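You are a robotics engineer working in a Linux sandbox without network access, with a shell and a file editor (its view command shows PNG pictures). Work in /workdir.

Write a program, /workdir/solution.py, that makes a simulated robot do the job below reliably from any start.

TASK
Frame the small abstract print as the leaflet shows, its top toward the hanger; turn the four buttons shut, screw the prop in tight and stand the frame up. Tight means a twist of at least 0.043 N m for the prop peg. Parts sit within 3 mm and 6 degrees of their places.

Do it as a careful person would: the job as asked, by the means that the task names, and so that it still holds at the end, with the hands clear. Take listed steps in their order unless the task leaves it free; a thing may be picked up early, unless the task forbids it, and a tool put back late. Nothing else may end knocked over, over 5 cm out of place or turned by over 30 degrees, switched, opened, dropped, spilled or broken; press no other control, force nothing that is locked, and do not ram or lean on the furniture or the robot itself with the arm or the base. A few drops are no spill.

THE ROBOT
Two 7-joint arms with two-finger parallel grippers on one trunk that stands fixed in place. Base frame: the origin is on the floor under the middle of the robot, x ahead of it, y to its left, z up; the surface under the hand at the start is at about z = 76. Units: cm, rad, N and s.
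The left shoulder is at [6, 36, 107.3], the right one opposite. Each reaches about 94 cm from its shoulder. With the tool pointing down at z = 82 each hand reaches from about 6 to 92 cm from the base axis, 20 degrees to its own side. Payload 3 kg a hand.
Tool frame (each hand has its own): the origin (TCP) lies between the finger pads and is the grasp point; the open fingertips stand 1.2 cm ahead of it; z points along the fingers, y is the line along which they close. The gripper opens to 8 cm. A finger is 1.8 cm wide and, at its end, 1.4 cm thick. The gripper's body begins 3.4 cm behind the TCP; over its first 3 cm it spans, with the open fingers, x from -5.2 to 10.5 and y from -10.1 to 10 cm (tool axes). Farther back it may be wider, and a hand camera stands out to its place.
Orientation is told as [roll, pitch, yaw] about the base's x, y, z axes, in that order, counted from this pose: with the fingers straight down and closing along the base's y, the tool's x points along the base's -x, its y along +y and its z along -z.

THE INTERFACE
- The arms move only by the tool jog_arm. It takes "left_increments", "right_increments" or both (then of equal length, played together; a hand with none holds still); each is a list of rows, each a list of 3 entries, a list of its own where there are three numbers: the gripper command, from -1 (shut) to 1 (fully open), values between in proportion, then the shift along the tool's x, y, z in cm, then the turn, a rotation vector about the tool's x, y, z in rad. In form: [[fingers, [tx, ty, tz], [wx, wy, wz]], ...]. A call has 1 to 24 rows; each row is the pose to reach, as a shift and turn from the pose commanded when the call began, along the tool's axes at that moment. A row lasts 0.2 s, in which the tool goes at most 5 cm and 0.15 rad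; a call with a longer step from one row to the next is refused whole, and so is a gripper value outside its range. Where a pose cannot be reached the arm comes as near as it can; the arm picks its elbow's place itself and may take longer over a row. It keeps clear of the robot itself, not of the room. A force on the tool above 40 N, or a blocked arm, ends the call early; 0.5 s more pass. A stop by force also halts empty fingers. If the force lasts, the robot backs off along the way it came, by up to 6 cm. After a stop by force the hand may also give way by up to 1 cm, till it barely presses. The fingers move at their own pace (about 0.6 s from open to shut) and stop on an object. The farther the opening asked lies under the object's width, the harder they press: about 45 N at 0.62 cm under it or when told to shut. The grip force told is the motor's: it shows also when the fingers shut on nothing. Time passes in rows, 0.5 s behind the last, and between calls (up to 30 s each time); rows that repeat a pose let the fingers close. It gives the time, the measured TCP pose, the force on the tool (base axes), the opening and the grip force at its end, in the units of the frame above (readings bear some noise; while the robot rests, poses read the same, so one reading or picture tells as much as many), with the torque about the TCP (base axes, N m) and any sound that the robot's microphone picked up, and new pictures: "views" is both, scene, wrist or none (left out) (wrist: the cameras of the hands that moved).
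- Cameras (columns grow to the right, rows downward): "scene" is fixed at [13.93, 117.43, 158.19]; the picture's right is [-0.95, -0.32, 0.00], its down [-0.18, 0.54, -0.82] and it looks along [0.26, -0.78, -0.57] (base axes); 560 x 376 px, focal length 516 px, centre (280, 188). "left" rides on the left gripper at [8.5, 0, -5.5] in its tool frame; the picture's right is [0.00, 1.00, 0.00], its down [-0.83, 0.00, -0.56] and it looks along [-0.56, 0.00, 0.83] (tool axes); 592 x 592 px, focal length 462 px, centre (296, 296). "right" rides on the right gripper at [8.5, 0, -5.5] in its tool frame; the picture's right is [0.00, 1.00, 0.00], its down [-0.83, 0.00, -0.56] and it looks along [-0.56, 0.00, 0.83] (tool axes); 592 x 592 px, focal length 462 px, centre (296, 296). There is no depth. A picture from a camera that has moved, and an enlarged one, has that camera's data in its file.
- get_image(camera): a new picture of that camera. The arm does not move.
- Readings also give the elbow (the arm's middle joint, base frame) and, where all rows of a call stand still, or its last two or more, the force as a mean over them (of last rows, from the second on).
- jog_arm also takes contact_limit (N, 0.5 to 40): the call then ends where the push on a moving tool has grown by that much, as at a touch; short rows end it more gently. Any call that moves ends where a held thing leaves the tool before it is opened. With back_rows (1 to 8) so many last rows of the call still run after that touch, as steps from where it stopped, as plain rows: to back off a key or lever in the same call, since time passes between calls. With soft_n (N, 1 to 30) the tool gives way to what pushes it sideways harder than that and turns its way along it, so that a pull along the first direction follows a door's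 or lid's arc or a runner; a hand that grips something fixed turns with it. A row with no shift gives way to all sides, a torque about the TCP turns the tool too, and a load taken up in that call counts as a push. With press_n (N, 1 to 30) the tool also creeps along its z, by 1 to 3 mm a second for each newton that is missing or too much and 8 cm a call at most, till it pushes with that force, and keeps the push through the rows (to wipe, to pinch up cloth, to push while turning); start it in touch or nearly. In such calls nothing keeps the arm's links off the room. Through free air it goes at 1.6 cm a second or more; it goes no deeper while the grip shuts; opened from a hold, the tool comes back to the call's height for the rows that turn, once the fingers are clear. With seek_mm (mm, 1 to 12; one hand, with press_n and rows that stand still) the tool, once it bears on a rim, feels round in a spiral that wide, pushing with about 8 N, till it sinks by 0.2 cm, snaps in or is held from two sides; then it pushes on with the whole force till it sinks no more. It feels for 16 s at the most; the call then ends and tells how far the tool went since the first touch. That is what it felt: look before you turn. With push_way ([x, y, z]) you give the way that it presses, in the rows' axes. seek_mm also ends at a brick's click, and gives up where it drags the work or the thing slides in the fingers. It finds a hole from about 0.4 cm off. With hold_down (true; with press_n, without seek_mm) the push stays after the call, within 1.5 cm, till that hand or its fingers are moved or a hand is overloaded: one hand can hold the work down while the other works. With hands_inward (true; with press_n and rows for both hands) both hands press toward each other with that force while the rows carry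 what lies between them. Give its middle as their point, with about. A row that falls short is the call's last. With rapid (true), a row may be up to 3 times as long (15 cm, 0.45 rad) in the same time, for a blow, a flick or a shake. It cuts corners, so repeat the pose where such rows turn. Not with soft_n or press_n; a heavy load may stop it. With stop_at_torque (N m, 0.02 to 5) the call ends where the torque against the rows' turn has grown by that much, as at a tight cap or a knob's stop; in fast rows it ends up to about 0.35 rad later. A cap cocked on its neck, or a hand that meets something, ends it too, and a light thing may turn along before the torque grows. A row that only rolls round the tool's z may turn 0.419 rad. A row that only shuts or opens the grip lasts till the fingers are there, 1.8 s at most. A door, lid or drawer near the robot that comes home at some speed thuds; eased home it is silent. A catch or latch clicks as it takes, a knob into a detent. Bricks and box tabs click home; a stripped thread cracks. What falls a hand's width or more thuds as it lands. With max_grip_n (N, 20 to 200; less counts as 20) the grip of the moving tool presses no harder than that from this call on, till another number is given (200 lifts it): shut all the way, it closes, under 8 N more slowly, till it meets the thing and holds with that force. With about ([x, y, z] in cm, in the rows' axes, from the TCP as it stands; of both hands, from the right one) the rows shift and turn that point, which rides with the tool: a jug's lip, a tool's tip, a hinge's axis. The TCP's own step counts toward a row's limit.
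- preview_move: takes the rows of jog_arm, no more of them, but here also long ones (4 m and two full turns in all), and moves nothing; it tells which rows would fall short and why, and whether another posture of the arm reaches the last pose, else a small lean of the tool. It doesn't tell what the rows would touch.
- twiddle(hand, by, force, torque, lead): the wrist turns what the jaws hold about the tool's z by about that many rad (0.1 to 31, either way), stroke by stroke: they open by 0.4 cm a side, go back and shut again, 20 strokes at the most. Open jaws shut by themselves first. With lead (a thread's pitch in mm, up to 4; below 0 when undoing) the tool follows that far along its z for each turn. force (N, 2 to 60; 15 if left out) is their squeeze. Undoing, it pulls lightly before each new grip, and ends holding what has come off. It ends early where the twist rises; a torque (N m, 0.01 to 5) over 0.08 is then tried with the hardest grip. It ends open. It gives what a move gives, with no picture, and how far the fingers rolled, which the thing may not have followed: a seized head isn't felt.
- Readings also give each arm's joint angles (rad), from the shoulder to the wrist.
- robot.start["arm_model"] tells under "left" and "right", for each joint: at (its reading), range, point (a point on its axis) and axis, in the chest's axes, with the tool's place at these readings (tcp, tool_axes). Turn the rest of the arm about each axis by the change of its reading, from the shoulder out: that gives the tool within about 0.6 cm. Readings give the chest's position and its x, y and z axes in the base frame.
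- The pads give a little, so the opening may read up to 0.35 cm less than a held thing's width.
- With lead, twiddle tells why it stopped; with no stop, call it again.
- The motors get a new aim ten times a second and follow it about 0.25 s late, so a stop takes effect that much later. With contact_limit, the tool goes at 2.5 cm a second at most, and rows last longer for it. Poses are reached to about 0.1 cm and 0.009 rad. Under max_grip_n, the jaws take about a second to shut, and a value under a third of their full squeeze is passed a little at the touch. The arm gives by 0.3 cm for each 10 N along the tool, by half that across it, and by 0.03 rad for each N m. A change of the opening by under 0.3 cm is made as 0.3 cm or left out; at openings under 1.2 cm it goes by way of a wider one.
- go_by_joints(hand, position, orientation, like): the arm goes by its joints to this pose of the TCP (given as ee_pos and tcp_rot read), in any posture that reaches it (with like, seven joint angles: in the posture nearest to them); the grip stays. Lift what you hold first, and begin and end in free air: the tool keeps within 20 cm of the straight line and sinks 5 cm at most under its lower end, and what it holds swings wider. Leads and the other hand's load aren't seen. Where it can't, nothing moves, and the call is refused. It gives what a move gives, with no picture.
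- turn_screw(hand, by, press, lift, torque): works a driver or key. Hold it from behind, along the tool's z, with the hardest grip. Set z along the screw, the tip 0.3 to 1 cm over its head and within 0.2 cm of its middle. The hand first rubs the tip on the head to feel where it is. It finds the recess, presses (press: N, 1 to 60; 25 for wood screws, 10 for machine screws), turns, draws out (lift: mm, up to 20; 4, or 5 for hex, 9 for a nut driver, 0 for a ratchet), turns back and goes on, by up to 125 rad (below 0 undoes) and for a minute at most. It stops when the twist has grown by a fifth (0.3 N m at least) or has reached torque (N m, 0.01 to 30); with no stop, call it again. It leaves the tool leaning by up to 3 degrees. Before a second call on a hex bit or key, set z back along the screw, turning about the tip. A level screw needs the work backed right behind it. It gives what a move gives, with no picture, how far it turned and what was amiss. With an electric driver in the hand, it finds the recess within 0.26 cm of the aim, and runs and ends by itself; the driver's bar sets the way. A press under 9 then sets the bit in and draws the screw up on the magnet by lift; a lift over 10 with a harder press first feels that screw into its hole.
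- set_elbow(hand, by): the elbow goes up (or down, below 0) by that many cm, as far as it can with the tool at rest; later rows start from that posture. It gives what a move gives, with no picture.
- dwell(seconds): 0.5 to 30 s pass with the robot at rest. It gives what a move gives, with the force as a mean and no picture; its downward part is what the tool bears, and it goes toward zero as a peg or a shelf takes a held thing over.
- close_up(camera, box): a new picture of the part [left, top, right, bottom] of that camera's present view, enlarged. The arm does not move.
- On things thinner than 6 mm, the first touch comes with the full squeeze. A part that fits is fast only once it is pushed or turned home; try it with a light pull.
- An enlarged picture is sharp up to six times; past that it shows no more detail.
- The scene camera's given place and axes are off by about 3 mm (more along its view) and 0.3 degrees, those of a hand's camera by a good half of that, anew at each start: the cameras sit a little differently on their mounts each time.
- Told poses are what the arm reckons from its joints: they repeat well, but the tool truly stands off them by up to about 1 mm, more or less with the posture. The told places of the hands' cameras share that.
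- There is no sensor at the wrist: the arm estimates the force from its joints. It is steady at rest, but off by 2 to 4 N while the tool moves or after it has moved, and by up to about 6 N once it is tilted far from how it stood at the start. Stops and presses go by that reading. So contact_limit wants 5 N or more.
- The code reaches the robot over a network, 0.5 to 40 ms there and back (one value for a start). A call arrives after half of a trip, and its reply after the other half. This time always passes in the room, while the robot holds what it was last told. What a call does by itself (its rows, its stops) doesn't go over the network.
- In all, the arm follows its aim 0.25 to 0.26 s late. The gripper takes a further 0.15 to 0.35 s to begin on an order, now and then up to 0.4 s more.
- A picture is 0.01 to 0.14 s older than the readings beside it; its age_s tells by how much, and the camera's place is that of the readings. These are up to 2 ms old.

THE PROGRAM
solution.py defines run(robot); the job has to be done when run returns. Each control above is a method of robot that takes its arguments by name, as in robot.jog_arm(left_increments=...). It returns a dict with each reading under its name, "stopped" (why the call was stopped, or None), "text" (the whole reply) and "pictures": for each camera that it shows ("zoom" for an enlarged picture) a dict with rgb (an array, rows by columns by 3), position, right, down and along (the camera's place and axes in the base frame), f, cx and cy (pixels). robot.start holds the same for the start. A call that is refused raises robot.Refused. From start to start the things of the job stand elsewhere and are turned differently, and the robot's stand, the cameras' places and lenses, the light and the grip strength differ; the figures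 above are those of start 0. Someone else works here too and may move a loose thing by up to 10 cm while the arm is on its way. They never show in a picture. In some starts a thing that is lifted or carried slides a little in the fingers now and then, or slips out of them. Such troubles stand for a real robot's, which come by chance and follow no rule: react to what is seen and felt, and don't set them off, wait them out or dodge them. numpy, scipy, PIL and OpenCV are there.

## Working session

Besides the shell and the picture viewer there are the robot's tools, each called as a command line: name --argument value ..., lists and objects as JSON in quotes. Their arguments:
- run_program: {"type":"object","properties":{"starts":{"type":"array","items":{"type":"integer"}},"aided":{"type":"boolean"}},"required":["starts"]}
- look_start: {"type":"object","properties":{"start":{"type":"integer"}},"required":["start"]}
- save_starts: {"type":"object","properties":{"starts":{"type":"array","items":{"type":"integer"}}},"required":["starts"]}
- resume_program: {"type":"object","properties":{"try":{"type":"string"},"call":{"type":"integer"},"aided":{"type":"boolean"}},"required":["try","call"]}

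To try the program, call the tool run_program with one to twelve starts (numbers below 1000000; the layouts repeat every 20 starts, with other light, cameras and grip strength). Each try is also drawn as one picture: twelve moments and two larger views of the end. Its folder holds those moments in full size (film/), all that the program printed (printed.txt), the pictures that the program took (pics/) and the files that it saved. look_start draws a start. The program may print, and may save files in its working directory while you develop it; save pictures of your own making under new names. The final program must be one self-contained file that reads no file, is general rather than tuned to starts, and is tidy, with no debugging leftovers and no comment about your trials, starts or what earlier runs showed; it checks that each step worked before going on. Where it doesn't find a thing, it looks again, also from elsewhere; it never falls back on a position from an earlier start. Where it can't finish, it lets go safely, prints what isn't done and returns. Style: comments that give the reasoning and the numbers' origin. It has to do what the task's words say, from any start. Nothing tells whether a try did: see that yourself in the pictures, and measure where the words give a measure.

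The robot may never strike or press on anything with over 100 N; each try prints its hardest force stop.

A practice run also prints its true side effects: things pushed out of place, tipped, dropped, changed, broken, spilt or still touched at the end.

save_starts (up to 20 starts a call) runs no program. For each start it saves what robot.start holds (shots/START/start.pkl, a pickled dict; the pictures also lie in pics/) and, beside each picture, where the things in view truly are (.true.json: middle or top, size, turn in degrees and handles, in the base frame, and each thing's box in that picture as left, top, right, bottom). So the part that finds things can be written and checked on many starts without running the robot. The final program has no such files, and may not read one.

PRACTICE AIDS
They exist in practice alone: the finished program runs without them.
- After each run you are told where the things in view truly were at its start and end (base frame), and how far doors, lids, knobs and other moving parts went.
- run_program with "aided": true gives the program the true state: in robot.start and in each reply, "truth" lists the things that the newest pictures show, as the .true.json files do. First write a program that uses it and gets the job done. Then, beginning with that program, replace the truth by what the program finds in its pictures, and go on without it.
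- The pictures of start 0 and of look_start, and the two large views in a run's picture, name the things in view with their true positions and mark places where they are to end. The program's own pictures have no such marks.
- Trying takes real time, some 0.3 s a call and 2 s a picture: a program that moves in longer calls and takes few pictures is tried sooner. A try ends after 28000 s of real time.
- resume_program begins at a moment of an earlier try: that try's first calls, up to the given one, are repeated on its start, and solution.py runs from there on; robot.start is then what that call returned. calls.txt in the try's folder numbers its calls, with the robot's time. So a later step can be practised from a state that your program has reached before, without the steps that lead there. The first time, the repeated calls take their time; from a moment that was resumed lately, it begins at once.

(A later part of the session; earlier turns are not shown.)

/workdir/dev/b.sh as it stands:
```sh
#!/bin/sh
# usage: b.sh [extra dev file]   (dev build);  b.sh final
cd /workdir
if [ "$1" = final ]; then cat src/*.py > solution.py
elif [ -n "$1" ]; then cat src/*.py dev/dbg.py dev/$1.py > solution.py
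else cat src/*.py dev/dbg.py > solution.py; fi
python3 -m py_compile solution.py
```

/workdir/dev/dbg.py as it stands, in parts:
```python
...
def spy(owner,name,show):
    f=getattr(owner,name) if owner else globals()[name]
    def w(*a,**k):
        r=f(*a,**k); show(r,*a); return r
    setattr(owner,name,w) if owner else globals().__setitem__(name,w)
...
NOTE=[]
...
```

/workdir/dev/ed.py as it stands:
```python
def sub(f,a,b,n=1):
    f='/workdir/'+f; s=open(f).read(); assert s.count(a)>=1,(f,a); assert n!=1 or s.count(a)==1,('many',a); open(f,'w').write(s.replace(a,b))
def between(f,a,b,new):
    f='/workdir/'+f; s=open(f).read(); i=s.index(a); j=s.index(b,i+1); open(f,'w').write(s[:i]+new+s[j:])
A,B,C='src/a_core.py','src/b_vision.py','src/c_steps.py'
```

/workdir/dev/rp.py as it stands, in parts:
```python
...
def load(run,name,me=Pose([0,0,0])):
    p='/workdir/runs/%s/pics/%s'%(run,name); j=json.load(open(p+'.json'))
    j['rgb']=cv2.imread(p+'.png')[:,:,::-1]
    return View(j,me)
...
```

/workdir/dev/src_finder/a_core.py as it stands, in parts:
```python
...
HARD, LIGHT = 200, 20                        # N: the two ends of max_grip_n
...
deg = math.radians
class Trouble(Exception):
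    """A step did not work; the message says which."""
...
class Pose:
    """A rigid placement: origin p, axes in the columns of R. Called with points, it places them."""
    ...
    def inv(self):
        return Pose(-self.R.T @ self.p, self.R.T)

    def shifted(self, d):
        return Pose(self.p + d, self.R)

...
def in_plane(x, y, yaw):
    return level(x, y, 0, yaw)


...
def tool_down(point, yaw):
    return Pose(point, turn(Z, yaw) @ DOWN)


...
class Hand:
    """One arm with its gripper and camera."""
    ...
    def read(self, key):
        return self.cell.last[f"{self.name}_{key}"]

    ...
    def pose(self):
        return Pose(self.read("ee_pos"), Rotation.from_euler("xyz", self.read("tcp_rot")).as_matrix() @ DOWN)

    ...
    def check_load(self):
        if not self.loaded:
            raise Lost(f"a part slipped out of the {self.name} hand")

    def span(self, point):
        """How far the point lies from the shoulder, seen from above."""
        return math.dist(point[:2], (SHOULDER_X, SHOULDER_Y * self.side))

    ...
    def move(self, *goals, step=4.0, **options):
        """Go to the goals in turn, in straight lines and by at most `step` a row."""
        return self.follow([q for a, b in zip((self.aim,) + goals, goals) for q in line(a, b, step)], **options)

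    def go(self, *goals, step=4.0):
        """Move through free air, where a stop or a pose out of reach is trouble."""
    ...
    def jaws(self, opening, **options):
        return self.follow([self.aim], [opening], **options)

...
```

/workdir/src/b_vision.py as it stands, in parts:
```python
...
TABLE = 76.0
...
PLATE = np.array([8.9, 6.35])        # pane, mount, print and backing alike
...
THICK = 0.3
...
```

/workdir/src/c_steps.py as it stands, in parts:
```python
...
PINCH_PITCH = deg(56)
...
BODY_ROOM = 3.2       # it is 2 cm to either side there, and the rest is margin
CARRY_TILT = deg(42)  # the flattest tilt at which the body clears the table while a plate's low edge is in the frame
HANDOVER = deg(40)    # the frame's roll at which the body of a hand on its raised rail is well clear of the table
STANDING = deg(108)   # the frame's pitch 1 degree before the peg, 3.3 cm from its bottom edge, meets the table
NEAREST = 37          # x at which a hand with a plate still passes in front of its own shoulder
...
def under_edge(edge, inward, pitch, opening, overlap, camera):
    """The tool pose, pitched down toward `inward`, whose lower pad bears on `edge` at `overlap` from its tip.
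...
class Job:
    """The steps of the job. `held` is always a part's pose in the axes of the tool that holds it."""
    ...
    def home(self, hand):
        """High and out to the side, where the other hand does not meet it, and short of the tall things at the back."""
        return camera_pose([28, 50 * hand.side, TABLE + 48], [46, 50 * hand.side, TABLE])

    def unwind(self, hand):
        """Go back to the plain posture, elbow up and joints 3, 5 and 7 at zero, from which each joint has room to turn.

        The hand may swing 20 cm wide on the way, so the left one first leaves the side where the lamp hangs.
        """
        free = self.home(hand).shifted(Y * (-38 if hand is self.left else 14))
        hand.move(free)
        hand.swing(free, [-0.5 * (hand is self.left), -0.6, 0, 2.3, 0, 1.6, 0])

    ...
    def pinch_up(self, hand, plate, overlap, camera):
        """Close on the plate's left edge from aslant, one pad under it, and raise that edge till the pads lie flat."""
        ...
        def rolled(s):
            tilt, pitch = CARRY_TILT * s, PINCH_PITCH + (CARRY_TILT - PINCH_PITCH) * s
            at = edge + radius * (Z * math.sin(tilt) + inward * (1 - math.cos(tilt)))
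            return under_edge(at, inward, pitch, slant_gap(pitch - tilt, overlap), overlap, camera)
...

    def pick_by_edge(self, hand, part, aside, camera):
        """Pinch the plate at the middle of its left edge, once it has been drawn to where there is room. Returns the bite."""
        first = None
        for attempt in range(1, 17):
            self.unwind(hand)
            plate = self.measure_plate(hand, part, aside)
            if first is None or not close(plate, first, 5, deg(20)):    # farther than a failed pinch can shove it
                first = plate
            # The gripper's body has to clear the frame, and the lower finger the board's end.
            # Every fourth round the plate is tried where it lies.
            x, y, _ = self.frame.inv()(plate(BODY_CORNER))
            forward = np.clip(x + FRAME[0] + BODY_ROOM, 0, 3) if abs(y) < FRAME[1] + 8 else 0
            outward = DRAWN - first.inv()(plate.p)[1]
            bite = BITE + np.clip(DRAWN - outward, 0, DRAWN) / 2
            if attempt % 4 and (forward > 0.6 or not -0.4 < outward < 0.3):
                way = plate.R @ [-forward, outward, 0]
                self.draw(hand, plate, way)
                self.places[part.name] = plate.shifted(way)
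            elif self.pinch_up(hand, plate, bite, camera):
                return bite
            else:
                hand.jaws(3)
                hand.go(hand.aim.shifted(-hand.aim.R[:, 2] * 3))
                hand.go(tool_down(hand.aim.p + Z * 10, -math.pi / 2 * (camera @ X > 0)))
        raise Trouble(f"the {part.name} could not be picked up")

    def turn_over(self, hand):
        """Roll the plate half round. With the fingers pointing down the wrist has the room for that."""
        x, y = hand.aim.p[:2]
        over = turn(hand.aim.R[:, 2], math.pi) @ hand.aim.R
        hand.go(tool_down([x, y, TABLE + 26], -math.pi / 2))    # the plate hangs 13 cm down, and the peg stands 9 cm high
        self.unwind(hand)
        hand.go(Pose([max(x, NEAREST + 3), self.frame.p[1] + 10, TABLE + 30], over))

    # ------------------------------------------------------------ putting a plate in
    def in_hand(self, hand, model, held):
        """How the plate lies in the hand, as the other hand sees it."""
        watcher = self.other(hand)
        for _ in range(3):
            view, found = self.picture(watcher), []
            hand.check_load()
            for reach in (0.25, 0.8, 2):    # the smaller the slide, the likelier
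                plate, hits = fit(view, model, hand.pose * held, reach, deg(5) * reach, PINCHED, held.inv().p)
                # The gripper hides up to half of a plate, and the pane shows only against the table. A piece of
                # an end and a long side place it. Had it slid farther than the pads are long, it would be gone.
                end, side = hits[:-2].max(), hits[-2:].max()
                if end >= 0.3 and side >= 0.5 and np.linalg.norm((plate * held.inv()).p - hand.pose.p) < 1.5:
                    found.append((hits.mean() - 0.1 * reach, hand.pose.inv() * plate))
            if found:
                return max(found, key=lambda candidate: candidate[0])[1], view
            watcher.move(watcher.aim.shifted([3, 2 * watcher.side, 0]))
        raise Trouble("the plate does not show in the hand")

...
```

View /workdir/runs/088_start109/film.png

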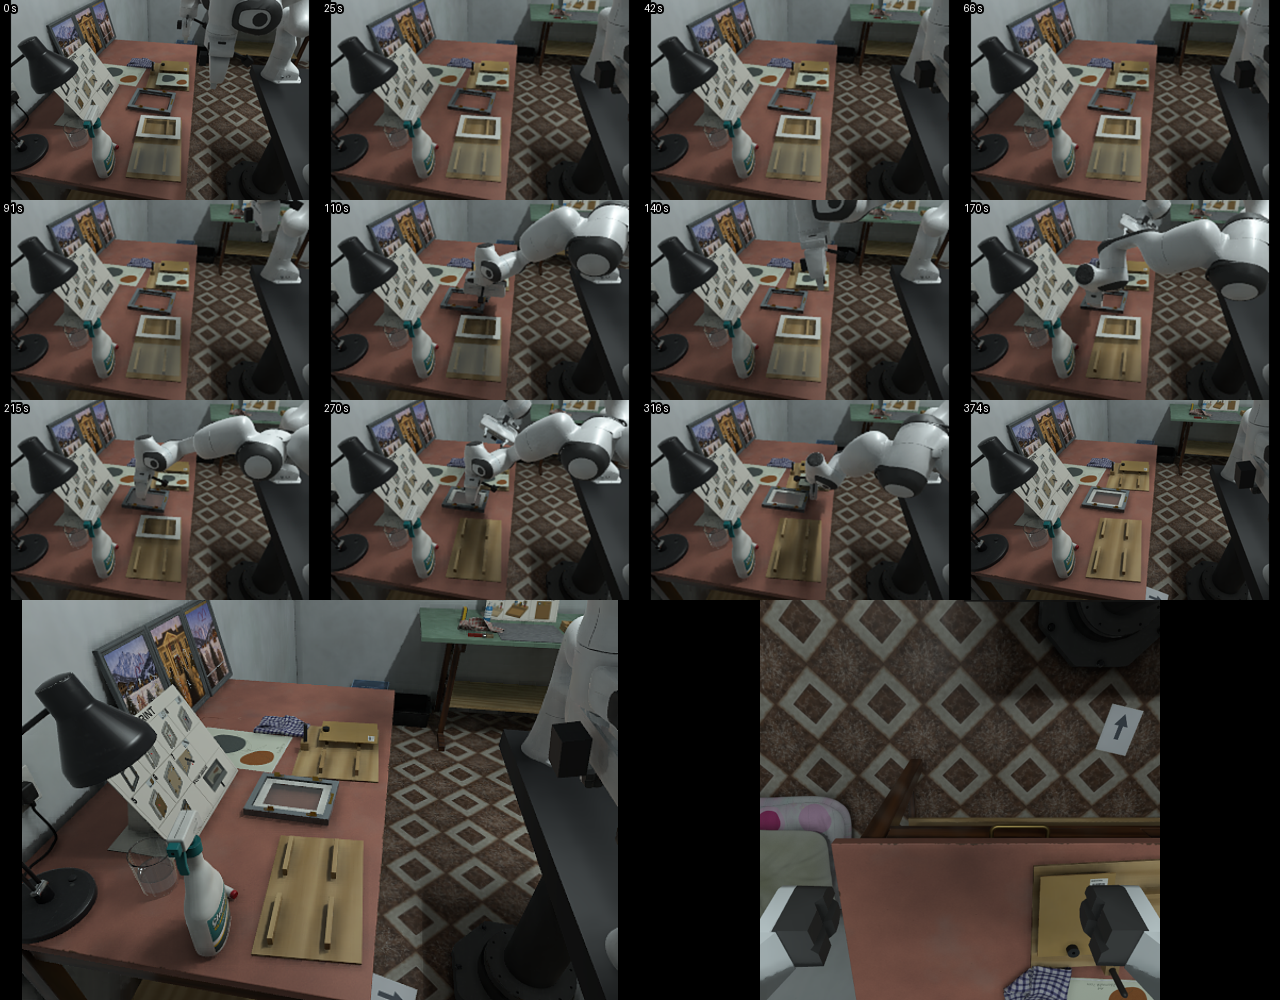

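```bash
cd /workdir && python3 - <<'EOF'
import json,glob,math
for s in range(20):
    d={}
    for f in glob.glob(f'shots/{s}/**/*.true.json',recursive=True):
        j=json.load(open(f)); L=j if isinstance(j,list) else j.get('things',j)
        for t in L:
            d[t['name']]=t
    def g(n):
        t=d.get(n); 
        if not t: return '      ?       '
        c=t.get('centre') or t.get('middle'); return '(%.0f,%.0f s%.0f)'%(c[0],c[1],math.hypot(c[0]-6,c[1]-36))
    print(s,'pane',g('small pane'),'mount',g('window mount'),'frame',g('small photo frame'),'print',g('small abstract print'))
EOF
cat dev/slides.py | head -40; grep -E "T mount|bring_mount" runs/088_start140/log.txt runs/088_start109/log.txt | cut -c1-150
```

```text
0 pane (48,50 s44) mount (48,34 s42) frame (51,16 s50) print (46,-7 s58)
1 pane (36,41 s31) mount (37,25 s33) frame (43,6 s48) print (37,-14 s59)
2 pane (50,52 s47) mount (51,36 s45) frame (61,18 s58) print (52,-5 s62)
3 pane (57,39 s51) mount (57,23 s52) frame (66,5 s67) print (57,-18 s74)
4 pane (38,37 s32) mount (38,21 s35) frame (39,1 s48) print (37,-19 s63)
5 pane (46,53 s44) mount (46,37 s40) frame (53,20 s50) print (46,2 s52)
6 pane (48,52 s44) mount (46,36 s40) frame (55,16 s53) print (46,-4 s57)
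7 pane (47,40 s42) mount (48,24 s43) frame (50,4 s55) print (46,-13 s63)
8 pane (42,42 s36) mount (41,26 s37) frame (56,5 s59) print (41,-19 s65)
9 pane (66,40 s60) mount (67,24 s62) frame (74,6 s75) print (66,-14 s78)
10 pane (53,38 s47) mount (53,22 s49) frame (60,2 s64) print (51,-19 s71)
11 pane (41,37 s35) mount (42,21 s39) frame (50,2 s56) print (41,-22 s68)
12 pane (32,51 s30) mount (32,35 s26) frame (37,17 s37) print (31,-4 s47)
13 pane (32,48 s29) mount (32,32 s26) frame (36,12 s38) print (32,-13 s55)
14 pane (46,43 s41) mount (47,27 s42) frame (61,6 s62) print (47,-15 s65)
15 pane (52,45 s47) mount (53,29 s47) frame (59,10 s59) print (51,-10 s65)
16 pane (46,53 s43) mount (47,37 s41) frame (56,17 s53) print (46,0 s54)
17 pane (31,35 s25) mount (30,19 s30) frame (32,2 s43) print (32,-16 s58)
18 pane (41,48 s37) mount (42,32 s36) frame (52,8 s53) print (41,-11 s59)
19 pane (37,38 s31) mount (36,22 s33) frame (52,4 s56) print (36,-20 s64)
import glob,re,numpy as np
for f in sorted(glob.glob('/workdir/runs/*/log.txt')):
    L=open(f).read().split('\n'); out=[]
    for i,l in enumerate(L):
        if 'pic' in l and 'in_hand' in l:
            fs=[]
            for m in L[i+1:i+4]:
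                g=re.match(r'\s+fit (\w+) \[.*?\] \S+ d \[(.*?)\] \[(.*?)\] \[(.*?)\]',m)
                if g and 'frame' not in g[1]: fs.append((np.mean(np.fromstring(g[4],sep=' '))-0.05*len(fs),g[1],np.fromstring(g[2],sep=' '),np.fromstring(g[3],sep=' ')))
            if fs:
                s,n,d,r=max(fs,key=lambda x:x[0])
                if np.abs(d).max()>0.28 or np.abs(r).max()>1.5: out.append('%s:%s%s %s r%s'%(l.split()[0],n[:5],'L' if 'line_up' in l else '',d.round(1),r.round(0)))
        if 'left the tool' in l: out.append(l.split()[0]+' LEFT '+l.split()[3])
    if out: print(f.split('/')[-2],'; '.join(out)[:330])
runs/088_start140/log.txt:      T mount [48.0, 34.0, 78.7] -90.0 0 [78.6, 78.9]
runs/088_start140/log.txt:118 l jog unwind<bring_mount [ 34.93  12.01 116.57] F [ 0.5  0.2 -1.2] w 7.63 q [0.8, -0.5, -0.2, 2.3, 0.1, 1.5, 0.7] 
runs/088_start140/log.txt:119 l go_ unwind<bring_mount [ 34.94  11.95 116.7 ] F [-1.4 -2.2  0. ] w 7.63 q [0.0, -0.5, 0.5, 2.2, 0.3, 1.6, 0.4] 
runs/088_start140/log.txt:123 l jog bring_mount<put [48.08 39.55 80.95] F [ 0.6  0.9 -0.5] w 3.17 q [-0.2, 0.2, 0.1, 2.6, -0.1, 0.3, -0.0] 
runs/088_start140/log.txt:124 l jog bring_mount<put [48.1  39.51 78.63] F [-0.9 -0.7 -1. ] w 3.17 q [-0.2, 0.3, 0.1, 2.6, -0.1, 0.2, 0.0] 
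runs/088_start140/log.txt:125 l jog bring_mount<put [47.99 39.56 78.62] F [-0.6 -1.2 -1.2] w 1.65 q [-0.2, 0.3, 0.1, 2.6, -0.1, 0.2, 0.0] 
runs/088_start140/log.txt:      T mount [48.0, 34.1, 84.7] -90.0 0 [84.5, 84.9]
runs/088_start140/log.txt:126 l jog bring_mount<put [48.   39.53 84.56] F [-0.3 -1.2  0.3] w 1.65 q [-0.3, 0.1, 0.2, 2.7, -0.0, 0.4, -0.1] 
runs/088_start140/log.txt:      T mount [58.4, 13.9, 84.7] -90.0 12 [83.2, 86.1]
runs/088_start140/log.txt:130 l jog offer_up<bring_mount [58.36 19.23 85.66] F [-1.4  0.3 -0.8] w 1.65 q [0.1, 0.4, 0.3, 2.2, -0.5, 0.7, 0.7] 
runs/088_start140/log.txt:132 pic right in_hand<offer_up<bring_mount
runs/088_start140/log.txt:      T mount [58.4, 13.6, 80.1] -90.0 12 [78.5, 81.6]
runs/088_start140/log.txt:      T mount [58.4, 13.2, 78.6] -90.0 11 [77.3, 79.9]
runs/088_start140/log.txt:136 l jog bring_mount<put [58.42 18.64 79.46] F [-0.6 -1.4 -0.3] w 1.65 q [0.1, 0.5, 0.2, 2.1, -0.5, 0.6, 0.8] 
runs/088_start140/log.txt:      T mount [58.4, 13.4, 77.4] -90.0 0 [77.3, 77.6]
runs/088_start140/log.txt:137 l jog bring_mount<put [58.42 18.64 79.46] F [-0.5 -1.6 -0.1] w 3.15 q [0.1, 0.5, 0.2, 2.1, -0.5, 0.6, 0.8] 
runs/088_start140/log.txt:138 l jog bring_mount<put [58.43 18.64 82.45] F [-0.4  0.7  1.5] w 3.15 q [0.1, 0.5, 0.3, 2.1, -0.5, 0.7, 0.7] 
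runs/088_start140/log.txt:      T mount [46.0, 13.4, 77.4] -90.0 0 [77.2, 77.5]
runs/088_start140/log.txt:      T mount [46.0, 13.2, 77.4] -90.0 0 [77.2, 77.5]
runs/088_start140/log.txt:      T mount [46.0, 13.0, 77.4] -91.0 0 [77.2, 77.5]
runs/088_start140/log.txt:      T mount [46.1, 12.5, 77.4] -88.0 0 [77.2, 77.6]
runs/088_start140/log.txt:      T mount [46.1, 12.3, 77.4] -87.0 0 [77.2, 77.5]
runs/088_start140/log.txt:      T mount [46.0, 12.5, 77.4] -86.0 0 [77.2, 77.5]
runs/088_start140/log.txt:      T mount [46.6, 12.0, 77.4] -84.0 0 [77.2, 77.6]
runs/088_start140/log.txt:      T mount [46.9, 12.0, 77.4] -83.0 0 [77.2, 77.6]
runs/088_start140/log.txt:      T mount [46.4, 15.0, 82.0] -83.0 38 [77.9, 86.1]
runs/088_start140/log.txt:      T mount [54.1, 13.6, 86.5] -88.0 69 [78.1, 94.9]
runs/088_start140/log.txt:      T mount [60.9, 13.5, 86.3] -90.0 108 [77.7, 95.0]
runs/088_start140/log.txt:      T mount [61.0, 13.6, 86.1] -90.0 109 [77.7, 94.6]
runs/088_start109/log.txt:      T mount [67.3, 24.5, 78.7] -85.0 0 [78.6, 78.9]
runs/088_start109/log.txt:133 l jog unwind<bring_mount [ 34.97  12.06 116.61] F [ 1.4 -1.5  0.5] w 7.59 q [0.5, -0.5, 0.1, 2.3, 0.2, 1.5, 0.6] 
runs/088_start109/log.txt:134 l go_ unwind<bring_mount [ 34.95  11.95 116.66] F [1.5 0.  1.7] w 7.59 q [0.0, -0.5, 0.5, 2.2, 0.3, 1.6, 0.4] 
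runs/088_start109/log.txt:138 l jog bring_mount<put [66.87 29.98 81.03] F [-0.4 -0.7  0.7] w 3.18 q [-0.1, 0.6, 0.2, 2.0, -0.2, 0.6, 0.3] 
runs/088_start109/log.txt:139 l jog bring_mount<put [66.88 29.91 78.63] F [ 0.2 -1.3  2. ] w 3.18 q [-0.1, 0.7, 0.2, 2.0, -0.3, 0.6, 0.4] 
runs/088_start109/log.txt:140 l jog bring_mount<put [66.89 29.91 78.63] F [ 0.4 -1.3  1.8] w 1.65 q [-0.1, 0.7, 0.2, 2.0, -0.3, 0.6, 0.4] 
runs/088_start109/log.txt:      T mount [67.3, 24.4, 84.7] -85.0 0 [84.5, 84.8]
runs/088_start109/log.txt:141 l jog bring_mount<put [66.82 29.92 84.57] F [-1.1 -0.6 -1.2] w 1.65 q [-0.2, 0.5, 0.3, 2.0, -0.2, 0.7, 0.3] 
runs/088_start109/log.txt:      T mount [77.5, 4.8, 84.7] -91.0 12 [83.2, 86.2]
runs/088_start109/log.txt:145 l jog offer_up<bring_mount [77.63 10.16 85.72] F [-0.2 -0.7 -0.3] w 1.65 q [0.3, 1.0, 0.2, 1.0, -0.4, 1.2, 0.5] 
runs/088_start109/log.txt:147 pic right in_hand<offer_up<bring_mount
runs/088_start109/log.txt:      T mount [77.5, 4.8, 80.2] -91.0 13 [78.6, 81.7]
runs/088_start109/log.txt:      T mount [77.5, 4.4, 78.6] -91.0 11 [77.3, 80.0]
runs/088_start109/log.txt:151 l jog bring_mount<put [77.59  9.84 79.51] F [ 0.1 -0.7 -0.5] w 1.65 q [0.3, 1.1, 0.2, 1.0, -0.4, 1.1, 0.5] 
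runs/088_start109/log.txt:      T mount [77.5, 4.5, 77.4] -91.0 0 [77.3, 77.6]
runs/088_start109/log.txt:152 l jog bring_mount<put [77.58  9.82 79.51] F [ 0.2 -0.9 -0.4] w 3.15 q [0.3, 1.1, 0.2, 1.0, -0.4, 1.1, 0.5] 
runs/088_start109/log.txt:153 l jog bring_mount<put [77.58  9.86 82.38] F [-1.  -0.4 -0.4] w 3.15 q [0.3, 1.1, 0.2, 1.0, -0.4, 1.1, 0.5] 
```

```bash
cd /workdir && grep -n -E "pic left look_down<measure<measure_plate" runs/088_start140/log.txt | head -3; ls runs/088_start140/pics | head -60 | tr '\n' ' '; cat dev/mont.py
```

```text
115:81 pic left look_down<measure<measure_plate
125:90 pic left look_down<measure<measure_plate
181:122 pic left look_down<measure<measure_plate
000_left.json 000_left.png 000_right.json 000_right.png 000_scene.json 000_scene.png 011_left.json 011_left.png 018_right.json 018_right.png 026_left.json 026_left.png 034_right.json 034_right.png 037_right.json 037_right.png 041_right.json 041_right.png 045_right.json 045_right.png 048_right.json 048_right.png 056_left.json 056_left.png 059_left.json 059_left.png 063_left.json 063_left.png 067_left.json 067_left.png 070_left.json 070_left.png 078_left.json 078_left.png 094_left.json 094_left.png 100_left.json 100_left.png 111_left.json 111_left.png 121_right.json 121_right.png 124_right.json 124_right.png 127_right.json 127_right.png 131_right.json 131_right.png 148_left.json 148_left.png 156_right.json 156_right.png 159_right.json 159_right.png 163_right.json 163_right.png 181_left.json 181_left.png 191_left.json 191_left.png import sys,cv2,numpy as np
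# usage: mont.py out cols rot(0/1) scale files...
out,cols,r,sc=sys.argv[1],int(sys.argv[2]),int(sys.argv[3]),float(sys.argv[4])
ims=[]
import os
for f in sys.argv[5:]:
    i=cv2.imread(f)
    if r: i=i[::-1,::-1].copy()
    if sc!=1: i=cv2.resize(i,None,fx=sc,fy=sc,interpolation=cv2.INTER_AREA if sc<1 else cv2.INTER_CUBIC)
    cv2.putText(i,'/'.join(f.split('/')[-2:])[-34:],(4,14),0,0.45,(0,255,255),1)
    ims.append(i)
h=max(i.shape[0] for i in ims);w=max(i.shape[1] for i in ims)
ims=[cv2.copyMakeBorder(i,0,h-i.shape[0],0,w-i.shape[1],0) for i in ims]
while len(ims)%cols: ims.append(np.zeros_like(ims[0]))
cv2.imwrite(out,np.vstack([np.hstack(ims[k:k+cols]) for k in range(0,len(ims),cols)]))
```

```bash
cd /workdir && cp -r src dev/src_ctx12a && cat > /tmp/e.py <<'EOF'
exec(open('/workdir/dev/ed.py').read())
sub(C,'''CARRY_TILT = deg(42)  # the flattest tilt at which the body clears the table while a plate's low edge is in the frame
''','''LEVER_TILT = deg(42)  # a plate is levered up so far on its rails' ends; its low edge is then just over the board
DEEP_BITE = 3.5       # of the 4.6 cm from the fingertips to the gripper's body
CARRY_TILT = deg(47)  # the flattest tilt at which the body then clears the boards while a plate's low edge is in the frame
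''')
sub(C,'''            tilt, pitch = CARRY_TILT * s, PINCH_PITCH + (CARRY_TILT - PINCH_PITCH) * s
''','''            tilt, pitch = LEVER_TILT * s, PINCH_PITCH + (LEVER_TILT - PINCH_PITCH) * s
''')
sub(C,'''    def pick_by_edge(self''','''    def deepen(self, hand, plate, bite, camera):
        """Stand the pinched plate on its rails and take it deeper, so that a slide does not lose it. Returns the new bite."""
        if hand.span(plate.p) < 34:    # too near to get over it with the fingers straight down, and its way is short
            return bite

        def holding(overlap):
            return under_edge(plate([0, 0, 2 * PLATE[1] - THICK]), -plate.R[:, 1], math.pi / 2, THICK, overlap, camera)
        hand.go(holding(bite + 0).shifted(Z * 1.8))
        hand.move(holding(bite).shifted(-Z * 0.1), step=0.1, contact_limit=6)
        hand.jaws(0.8)
        hand.move(holding(DEEP_BITE), step=0.4, contact_limit=8)
        bite = DEEP_BITE - (hand.aim.p - holding(DEEP_BITE).p)[2]
        hand.jaws(0)
        hand.check_load()
        hand.go(hand.aim.shifted(Z * 5), step=1.5)
        return bite

    def pick_by_edge(self'''.replace('bite + 0','bite'))
sub(C,'''            elif self.pinch_up(hand, plate, bite, camera):
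                return bite
''','''            elif self.pinch_up(hand, plate, bite, camera):
                return self.deepen(hand, plate, bite, camera)
''')
between(C,'    def turn_over(self, hand):','    # ------------------------------------------------------------ putting a plate in','''    def turn_over(self, hand):
        """Turn the hanging plate half round. It hangs 11 cm down and the peg stands 9 cm high."""
        x, y = hand.aim.p[:2]
        hand.go(Pose([x, y, TABLE + 23], hand.aim.R), tool_down([x, y, TABLE + 24], -math.pi / 2))
        self.unwind(hand, tool_down([max(x, NEAREST + 3), self.frame.p[1], TABLE + 26], 0))

''')
sub(C,'''    def unwind(self, hand):''','''    def unwind(self, hand, free=None):''')
sub(C,'''        free = self.home(hand).shifted(Y * (-38''','''        free = free or self.home(hand).shifted(Y * (-38''')
sub(C,'''np.linalg.norm((plate * held.inv()).p - hand.pose.p) < 1.5:''','''np.linalg.norm((plate * held.inv()).p - hand.pose.p) < 2.2:''')
EOF
python3 /tmp/e.py && cat >> dev/dbg.py <<'EOF'
spy(Job,'deepen',lambda r,*a: NOTE.append('deep%.1f'%r))
EOF
dev/b.sh
```

```text
(no output)
```

run_program --starts '[109,17,12]' --aided true

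```text
start 109: the program ran to its end; ended at 768 s after 372 calls; force stops 0; side effects: none; picture: runs/089_start109/film.png
truly, at the start (base frame, cm): small photo frame middle [74.2, 5.7, 77.1], turned 87.0 degrees; small pane middle [66.0, 40.4, 78.7], turned -85.0 degrees; window mount middle [67.3, 24.5, 78.7], turned -85.0 degrees; small abstract print middle [66.5, -13.5, 78.7], turned -87.0 degrees; small backing board middle [67.4, -29.4, 79.2], turned 93.0 degrees; prop peg middle [79.6, -20.8, 80.7], turned -87.0 degrees; print board middle [69.4, -21.3, 77.6], turned -87.0 degrees; upper left turn button middle [69.3, -1.3, 78.6], turned to 0.0 degrees (shut 0.0, open 180.0); upper right turn button middle [68.0, 13.2, 78.6], turned to 0.0 degrees (shut 0.0, open 180.0); pane board middle [66.7, 32.5, 77.3], turned -85.0 degrees; lower left turn button middle [79.8, -1.8, 78.6], turned to 0.0 degrees (shut 0.0, open 180.0); checked cloth middle [89.8, -33.2, 76.6], its own corners [[96.4, -37.8, 76.5], [98.1, -40.6, 76.3], [98.7, -40.0, 76.1], [90.2, -32.1, 76.9]], 26% lying open; right table drawer middle [74.7, -38.3, 67.1], slid to 0.0 (shut 0.0, open 34.0); lower right turn button middle [78.5, 12.7, 78.6], turned to 0.0 degrees (shut 0.0, open 180.0); spray bottle trigger middle [82.4, 48.6, 98.5], turned to -0.0 degrees (shut 0.0, open 20.0); spray bottle middle [83.0, 45.0, 89.5], turned -80.0 degrees
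truly, at the end (base frame, cm): small photo frame middle [75.2, 4.9, 86.3], turned 90.0 degrees; small pane middle [75.1, 5.0, 86.2], turned -90.0 degrees; window mount middle [75.4, 5.0, 86.1], turned -90.0 degrees; small abstract print middle [75.7, 5.0, 86.0], turned -90.0 degrees; small backing board middle [76.5, 5.0, 86.0], turned 90.0 degrees; prop peg middle [78.1, 5.0, 77.7], turned -85.0 degrees
truly, parts that move: upper left turn button turns from 0 (shut) to 180 (open) degrees: 0 at the start, 0 to 89.7 on the way, 89.7 at the end; upper right turn button turns from 0 (shut) to 180 (open) degrees: 0 at the start, 0 to 91.7 on the way, 91.7 at the end; lower left turn button turns from 0 (shut) to 180 (open) degrees: 0 at the start, 0 to 88 on the way, 88 at the end; right table drawer slides from 0 (shut) to 340 (open) mm: 0 at the start, 0 to 0 on the way, 0 at the end; lower right turn button turns from 0 (shut) to 180 (open) degrees: 0 at the start, 0 to 92.1 on the way, 92.1 at the end; spray bottle trigger turns from 0 (shut) to 20 (open) degrees: -0 at the start, -0 to -0 on the way, -0 at the end; left table drawer slides from 0 (shut) to 340 (open) mm: 0 at the start, 0 to 0 on the way, 0 at the end
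31 SHORT right [ 72.5  14.4 102.9] [ 68.8  11.7 104.2]  can: row 8 (row 8: the arm is stretched; short by 0.5 cm and 0.035 rad)']
The print is framed and the frame stands.
draw(-0.1 0.7) pinch1.41 deep3.5  dip-0.1 0.01 -0.00  0.01 -0.00 draw(-1.3 0.6) pinch1.41 deep3.5  dip0.2 -0.03 -0.03  0.06 0.04 b1 b4 b6 b6 pm0.20 pm0.01 pm0.01 tilt 38/0.92 tilt 109/0.72

start 17: the program ran to its end; ended at 733 s after 362 calls; force stops 0; side effects: none; picture: runs/089_start17/film.png
truly, at the start (base frame, cm): small photo frame middle [31.9, 1.5, 77.1], turned -87.0 degrees; small pane middle [30.7, 35.1, 78.7], turned -91.0 degrees; window mount middle [30.5, 19.1, 78.7], turned -91.0 degrees; small abstract print middle [31.9, -16.0, 78.7], turned -92.0 degrees; small backing board middle [31.4, -31.9, 79.2], turned 88.0 degrees; prop peg middle [44.3, -24.2, 80.7], turned -92.0 degrees; spray bottle trigger middle [47.4, 43.6, 98.5], turned to -0.0 degrees (shut 0.0, open 20.0); spray bottle middle [48.0, 40.0, 89.5], turned -80.0 degrees; checked cloth middle [54.9, -38.2, 76.6], its own corners [[61.4, -42.8, 76.5], [63.1, -45.6, 76.3], [63.6, -45.0, 76.1], [55.2, -37.1, 77.0]], 26% lying open; dry-wipe marker middle [52.6, 29.6, 76.9], turned -108.0 degrees; marker cap middle [57.5, 28.0, 76.9], turned -108.0 degrees; tumbler middle [63.0, 31.0, 80.6], turned -90.0 degrees; print board middle [34.2, -24.0, 77.6], turned -92.0 degrees; sand abstract print middle [65.6, -23.3, 76.0], its own corners [[51.4, -11.9, 76.0], [50.2, -32.9, 76.0], [79.8, -34.7, 76.0], [81.1, -13.7, 76.0]], 100% lying open; kitten print middle [65.8, -23.2, 76.1], its own corners [[51.6, -11.9, 76.1], [50.5, -32.9, 76.1], [80.1, -34.4, 76.1], [81.2, -13.5, 76.1]], 100%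 lying open; rust abstract print middle [66.1, -23.1, 76.1], its own corners [[51.7, -11.9, 76.1], [50.7, -32.9, 76.1], [80.4, -34.2, 76.1], [81.4, -13.2, 76.1]], 100% lying open
truly, at the end (base frame, cm): small photo frame middle [46.2, 0.3, 86.3], turned 90.0 degrees; small pane middle [46.1, 0.4, 86.2], turned -90.0 degrees; window mount middle [46.4, 0.4, 86.1], turned -90.0 degrees; small abstract print middle [46.7, 0.4, 86.0], turned -90.0 degrees; small backing board middle [47.5, 0.4, 86.0], turned 90.0 degrees; prop peg middle [49.1, 0.4, 77.7], turned -85.0 degrees; spray bottle trigger middle [47.4, 43.6, 98.5], turned to -0.0 degrees (shut 0.0, open 20.0); spray bottle middle [48.0, 40.0, 89.5], turned -80.0 degrees
truly, parts that move: spray bottle trigger turns from 0 (shut) to 20 (open) degrees: -0 at the start, -0 to -0 on the way, -0 at the end; upper left turn button turns from 0 (shut) to 180 (open) degrees: 0 at the start, 0 to 90.5 on the way, 90.4 at the end; lower left turn button turns from 0 (shut) to 180 (open) degrees: 0 at the start, 0 to 91.2 on the way, 91.2 at the end; upper right turn button turns from 0 (shut) to 180 (open) degrees: 0 at the start, 0 to 91.2 on the way, 91.2 at the end; lower right turn button turns from 0 (shut) to 180 (open) degrees: 0 at the start, 0 to 92.3 on the way, 92.3 at the end; left table drawer slides from 0 (shut) to 340 (open) mm: 0 at the start, 0 to 0 on the way, 0 at the end
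The print is framed and the frame stands.
draw(0.0 0.7) pinch1.46 deep1.5  dip0.0 0.04 0.08  0.08 0.08 draw(-1.6 0.7) pinch1.43 deep3.5  dip-0.1 0.03 0.04  0.02 0.01 b-1 b-0 b1 b-0 pm0.14 pm0.04 pm0.01 tilt 38/0.89 tilt 109/0.78

start 12: the program ran to its end; ended at 744 s after 366 calls; force stops 0; side effects: none; picture: runs/089_start12/film.png
truly, at the start (base frame, cm): small photo frame middle [37.4, 17.0, 77.1], turned 89.0 degrees; small pane middle [32.2, 51.1, 78.7], turned -90.0 degrees; window mount middle [32.1, 35.1, 78.7], turned -90.0 degrees; small abstract print middle [31.0, -4.3, 78.7], turned -92.0 degrees; small backing board middle [30.4, -20.3, 79.2], turned 88.0 degrees; prop peg middle [43.5, -12.8, 80.7], turned -92.0 degrees; spray bottle trigger middle [47.4, 58.6, 98.5], turned to -0.0 degrees (shut 0.0, open 20.0); spray bottle middle [48.0, 55.0, 89.5], turned -80.0 degrees; lower left turn button middle [43.3, 9.7, 78.6], turned to 0.0 degrees (shut 0.0, open 180.0); lower right turn button middle [41.5, 24.1, 78.6], turned to 0.0 degrees (shut 0.0, open 180.0); sand abstract print middle [65.6, -8.3, 76.0], its own corners [[51.5, 3.1, 76.0], [50.2, -17.9, 76.0], [79.8, -19.7, 76.0], [81.1, 1.3, 76.0]], 100% lying open; kitten print middle [65.9, -8.2, 76.1], its own corners [[51.6, 3.1, 76.1], [50.5, -17.9, 76.1], [80.1, -19.4, 76.1], [81.2, 1.5, 76.1]], 100% lying open; dry-wipe marker middle [52.6, 44.6, 76.9], turned -108.0 degrees; rust abstract print middle [66.1, -8.1, 76.1], its own corners [[51.7, 3.1, 76.1], [50.7, -17.9, 76.1], [80.4, -19.2, 76.1], [81.4, 1.8, 76.1]], 100% lying open; pane board middle [32.1, 43.1, 77.3], turned -90.0 degrees; marker cap middle [57.5, 43.0, 76.9], turned -108.0 degrees
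truly, at the end (base frame, cm): small photo frame middle [45.8, 13.5, 86.3], turned 90.0 degrees; small pane middle [45.8, 13.6, 86.2], turned -90.0 degrees; window mount middle [46.1, 13.6, 86.1], turned -90.0 degrees; small abstract print middle [46.3, 13.6, 86.0], turned -90.0 degrees; small backing board middle [47.2, 13.5, 86.0], turned 90.0 degrees; prop peg middle [48.8, 13.5, 77.7], turned -84.0 degrees; spray bottle trigger middle [47.4, 58.6, 98.5], turned to -0.0 degrees (shut 0.0, open 20.0); spray bottle middle [48.0, 55.0, 89.5], turned -80.0 degrees; pane board middle [32.1, 43.1, 77.3], turned -90.0 degrees; upper right turn button middle [49.0, 19.6, 91.0], turned to 91.3 degrees (shut 0.0, open 180.0); dry-wipe marker middle [52.6, 44.6, 76.9], turned -108.0 degrees
truly, parts that move: spray bottle trigger turns from 0 (shut) to 20 (open) degrees: -0 at the start, -0 to -0 on the way, -0 at the end; lower left turn button turns from 0 (shut) to 180 (open) degrees: 0 at the start, 0 to 90.3 on the way, 90.3 at the end; lower right turn button turns from 0 (shut) to 180 (open) degrees: 0 at the start, 0 to 91.3 on the way, 91.3 at the end; upper right turn button turns from 0 (shut) to 180 (open) degrees: 0 at the start, 0 to 91.3 on the way, 91.3 at the end; left table drawer slides from 0 (shut) to 340 (open) mm: 0 at the start, 0 to 0 on the way, 0 at the end; upper left turn button turns from 0 (shut) to 180 (open) degrees: 0 at the start, 0 to 89.7 on the way, 89.6 at the end
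The print is framed and the frame stands.
draw(0.0 0.7) pinch1.42 deep1.4  dip-0.2 0.04 0.04  0.04 0.03 draw(-0.8 0.7) pinch1.43 deep3.5 REFUSED ih(0.4 0.1)  dip-0.1 0.01 0.02  0.05 0.04 b-1 b1 b2 b3 pm0.24 pm0.05 pm0.03 tilt 38/0.77 tilt 109/0.80
```

```bash
cd /workdir && for s in 109 12; do echo == $s; grep -E -B1 "deepen|turn_over|REFUSED" runs/089_start$s/log.txt | grep -v "^--" | cut -c1-175; done; grep -E "pic right in_hand" runs/089_start109/log.txt | tr '\n' ';'; ls runs/089_start109/pics/*right.png | xargs -n1 basename | tr '\n' ' '
```

```text
== 109
      T pane [66.1, 40.8, 86.9] -116.0 90 [80.5, 93.2]
95 l jog deepen<pick_by_edge [66.11 40.83 92.94] F [-0.4  0.2 -2. ] w 0.28 q [-0.3, 0.3, 0.2, 2.0, -0.1, 0.8, 0.1] 
      T pane [66.0, 40.8, 85.0] -85.0 90 [78.6, 91.3]
96 l jog deepen<pick_by_edge [66.08 40.82 90.98] F [-0.2  0.   0.2] w 0.28 q [-0.3, 0.4, 0.2, 2.0, -0.1, 0.8, 0.1] 
      T pane [66.1, 40.8, 84.9] 95.0 90 [78.6, 91.3]
97 l jog deepen<pick_by_edge [66.08 40.82 90.98] F [-0.1 -0.2  0.4] w 0.73 q [-0.3, 0.4, 0.2, 2.0, -0.1, 0.8, 0.1] 
      T pane [66.0, 40.9, 85.0] -85.0 89 [78.6, 91.3]
98 l jog deepen<pick_by_edge [66.08 40.81 89.  ] F [ 0.1 -1.3  1.3] w 0.73 q [-0.3, 0.4, 0.2, 2.0, -0.1, 0.7, 0.1] 
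99 l jog deepen<pick_by_edge [66.08 40.81 89.  ] F [ 0.  -1.3  1.5] w 0.32 q [-0.3, 0.4, 0.2, 2.0, -0.1, 0.7, 0.1] 
      T pane [66.0, 40.8, 89.9] -100.0 90 [83.6, 96.3]
100 l jog deepen<pick_by_edge [66.   40.81 94.01] F [ 0.6  0.2 -1. ] w 0.32 q [-0.3, 0.3, 0.2, 2.0, -0.1, 0.8, 0.1] 
      T print [65.3, -13.1, 86.7] 172.0 90 [80.3, 93.1]
174 l jog deepen<pick_by_edge [ 65.35 -13.09  92.92] F [-0.1  1.  -0.4] w 0.24 q [0.4, 0.9, 0.5, 1.1, -0.4, 1.2, -2.2] 
      T print [65.4, -13.2, 85.0] 165.0 90 [78.6, 91.4]
175 l jog deepen<pick_by_edge [ 65.39 -13.19  91.24] F [-1.6  0.9  4.5] w 0.24 q [0.4, 1.0, 0.5, 1.1, -0.4, 1.2, -2.2] 
      T print [65.4, -13.3, 85.0] 94.0 91 [78.6, 91.3]
176 l jog deepen<pick_by_edge [ 65.34 -13.14  91.01] F [-0.8  0.7  0.5] w 0.91 q [0.4, 1.0, 0.5, 1.1, -0.4, 1.2, -2.2] 
      T print [65.4, -13.1, 85.0] -86.0 89 [78.6, 91.3]
177 l jog deepen<pick_by_edge [ 65.35 -13.16  89.02] F [-1.2  0.6  1.4] w 0.91 q [0.4, 1.0, 0.5, 1.1, -0.4, 1.1, -2.2] 
      T print [65.4, -13.1, 84.9] 93.0 90 [78.6, 91.3]
178 l jog deepen<pick_by_edge [ 65.35 -13.16  89.02] F [-1.2  0.7  1.5] w 0.32 q [0.4, 1.0, 0.5, 1.1, -0.4, 1.1, -2.2] 
      T print [65.4, -13.2, 90.0] 112.0 90 [83.6, 96.3]
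179 l jog deepen<pick_by_edge [ 65.32 -13.14  94.05] F [ 0.1 -0.8 -2.2] w 0.32 q [0.4, 0.9, 0.5, 1.1, -0.4, 1.2, -2.2] 
      T print [65.3, -13.1, 95.9] -171.0 90 [89.6, 102.3]
180 l jog turn_over<bring_print [ 65.34 -13.19 100.  ] F [ 1.1 -0.1 -1.7] w 0.32 q [0.5, 0.9, 0.3, 1.0, -0.2, 1.3, -0.8] 
      T print [65.3, 5.0, 98.0] 58.0 90 [91.6, 104.4]
181 l jog unwind<turn_over [ 65.31   4.98 102.04] F [ 0.2 -0.7 -1.3] w 0.32 q [0.5, 0.4, 0.0, 1.6, -0.0, 1.1, 0.5] 
      T print [65.3, 5.0, 98.0] 62.0 90 [91.6, 104.4]
182 l go_ unwind<turn_over [ 65.32   4.98 102.05] F [ 0.3 -0.7 -1.6] w 0.32 q [0.5, 0.4, 0.0, 1.6, -0.0, 1.1, 0.5] 
== 12
      T print [30.2, -3.9, 86.9] -163.0 90 [80.5, 93.3]
170 l jog deepen<pick_by_edge [30.35 -3.92 92.95] F [0.9 0.7 0.1] w 0.22 q [-0.7, 0.1, 1.7, 2.5, -0.1, 0.7, -2.1] 
      T print [30.2, -3.9, 85.0] -165.0 90 [78.6, 91.4]
171 l jog deepen<pick_by_edge [30.38 -3.9  91.04] F [0.1 0.8 2. ] w 0.22 q [-0.3, 0.2, 1.3, 2.5, -0.3, 0.6, -2.0] 
      T print [30.2, -3.9, 84.9] 60.0 90 [78.6, 91.3]
172 l jog deepen<pick_by_edge [30.4  -3.9  90.99] F [0.1 0.9 1.3] w 0.84 q [-0.3, 0.2, 1.3, 2.5, -0.3, 0.6, -2.0] 
173 l jog deepen<pick_by_edge [30.37 -3.89 89.  ] F [ 0.8 -0.4  0.2] w 0.84 q [-0.2, 0.2, 1.2, 2.5, -0.4, 0.6, -1.9] 
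      T print [30.2, -3.9, 84.9] -92.0 90 [78.6, 91.3]
174 l jog deepen<pick_by_edge [30.38 -3.9  88.99] F [ 1.3 -0.3  0.5] w 0.3 q [-0.2, 0.2, 1.2, 2.5, -0.4, 0.6, -1.9] 
      T print [30.2, -4.0, 90.0] -128.0 90 [83.7, 96.4]
175 l jog deepen<pick_by_edge [30.38 -3.98 94.06] F [ 0.1 -1.2  0. ] w 0.3 q [-0.7, 0.2, 1.8, 2.5, -0.2, 0.7, -2.0] 
      T print [30.5, -4.1, 96.0] 19.0 90 [89.6, 102.3]
176 l jog turn_over<bring_print [30.43 -3.88 99.98] F [0.1 0.9 0.4] w 0.3 q [-1.2, 0.2, 2.2, 2.4, -0.2, 0.9, -0.4] 
      T print [40.2, 14.9, 98.0] -142.0 90 [91.6, 104.3]
177 l jog unwind<turn_over [ 39.96  14.89 102.  ] F [ 0.7 -0.1 -0.5] w 0.3 q [-1.8, 0.5, 2.4, 2.6, -0.4, 1.0, 0.9] 
   REFUSED go_by_joints it found no way there; nothing moved
106 pic right in_hand<offer_up<lay_in;109 pic right in_hand<line_up<offer_up;112 pic right in_hand<dip<offer_up;138 pic right in_hand<offer_up<bring_mount;141 pic right in_hand<line_up<offer_up;188 pic right in_hand<offer_up<lay_in;191 pic right in_hand<line_up<offer_up;194 pic right in_hand<dip<offer_up;000_right.png 018_right.png 033_right.png 037_right.png 040_right.png 044_right.png 048_right.png 127_right.png 130_right.png 133_right.png 137_right.png 162_right.png 166_right.png 170_right.png 220_right.png 223_right.png 226_right.png 229_right.png 247_right.png 264_right.png 354_right.png 368_right.png 373_right.png 379_right.png 403_right.png 416_right.png 
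```

```bash
cd /workdir && grep -A32 "REFUSED" runs/089_start12/log.txt | grep -E "^[0-9]+ l " | cut -c1-175; grep -E "deepen|turn_over" runs/089_start17/log.txt | cut -c1-175 | tail -4; python3 dev/mont.py /tmp/m.png 3 0 0.72 runs/089_start109/pics/{130,133,137,223,226,229}_right.png
```

```text
181 l jog offer_up<lay_in [44.58 15.75 91.26] F [2.  0.3 2.5] w 0.3 q [-1.4, 0.8, 1.5, 2.7, -0.3, 0.3, 0.3] 
184 l jog line_up<offer_up [44.16 15.75 86.32] F [2.2 1.1 1.8] w 0.3 q [-1.2, 0.8, 1.3, 2.7, -0.3, 0.2, 0.2] 
187 l jog line_up<offer_up [44.24 15.75 86.31] F [3.4 1.1 0.3] w 0.3 q [-1.2, 0.8, 1.3, 2.7, -0.3, 0.2, 0.2] 
190 l jog dip<offer_up [44.23 15.75 85.5 ] F [2.2 1.5 1.6] w 0.3 q [-1.2, 0.8, 1.2, 2.7, -0.3, 0.1, 0.2] 
179 l jog deepen<pick_by_edge [ 30.61 -15.5   93.99] F [-0.7 -0.9 -1.9] w 0.31 q [0.5, 0.3, 0.7, 2.1, -0.3, 0.8, -1.9] 
180 l jog turn_over<bring_print [ 30.58 -15.51 100.01] F [ 0.2 -0.1 -0.8] w 0.31 q [0.6, 0.2, 0.6, 2.1, -0.1, 0.9, -0.4] 
181 l jog unwind<turn_over [ 40.01   1.01 102.03] F [-1. -2.  0.] w 0.31 q [0.4, -0.1, 0.4, 2.3, 0.1, 0.9, 0.7] 
182 l go_ unwind<turn_over [ 40.02   0.98 101.96] F [-1.3 -0.7 -0.6] w 0.31 q [0.1, -0.1, 0.7, 2.3, 0.1, 0.9, 0.7] 
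```

View /tmp/m.png

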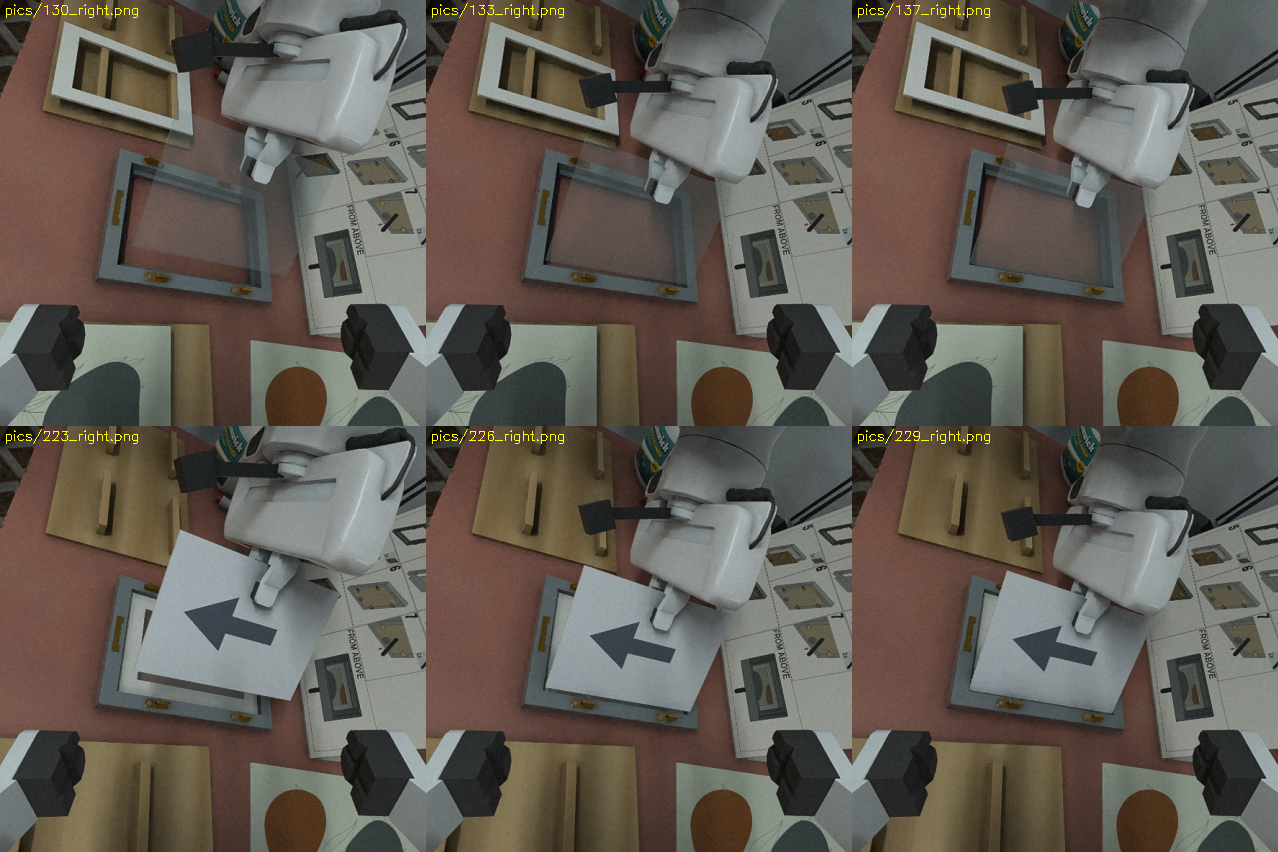

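```bash
cd /workdir && cat > /tmp/e.py <<'EOF'
exec(open('/workdir/dev/ed.py').read())
between(C,'    def turn_over(self, hand):','    # ------------------------------------------------------------ putting a plate in','''    def turn_over(self, hand):
        """Turn the hanging plate half round, keeping it over the table. It hangs 11 cm down, and the peg stands 9 cm high."""
        x, y = hand.aim.p[:2]
        hand.go(Pose([x, y, TABLE + 23], hand.aim.R), tool_down([x, y, TABLE + 26], -math.pi / 2))
        self.unwind(hand, max(x - self.home(hand).p[0], 0))
        hand.go(tool_down([max(x, NEAREST + 3), self.frame.p[1] + 10, TABLE + 28], 0))

''')
sub(C,'''    def unwind(self, hand, free=None):''','''    def unwind(self, hand, ahead=0):''')
sub(C,'''        free = free or self.home(hand).shifted(Y * (-38 if hand is self.left else 14))''','''        free = self.home(hand).shifted([ahead, -38 if hand is self.left else 14, 0])''')
EOF
python3 /tmp/e.py && cat > dev/shallow.py <<'EOF'

# ---- dev: take the mount 0.8 cm shallower than the program believes; set the pinched plates off lengthwise
_take0=Hand.take
def _sh(self,grip,width,limit,force=HARD):
    if force==LIGHT: grip=grip.shifted(-grip.R[:,2]*0.8); NOTE.append('|shallow')
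    return _take0(self,grip,width,limit,force)
Hand.take=_sh
_lu0=Job.line_up
def _off(self,hand,model,place,held):
    k=int(abs(self.cell.robot.start['right_ee_pos'][0])*100)
    s=(1 if (k>>self.laid)&1 else -1)*0.2*(self.laid in (0,2))
    r=_lu0(self,hand,model,place*in_plane(s,0,0),held)
    NOTE.append('|off%+.2f'%s)
    return None if r is None else r*in_plane(-s,0,0)
Job.line_up=_off
def _end(self): raise Trouble('end of test')
Job.turn_buttons=_end
EOF
dev/b.sh shallow
```

```text
(no output)
```

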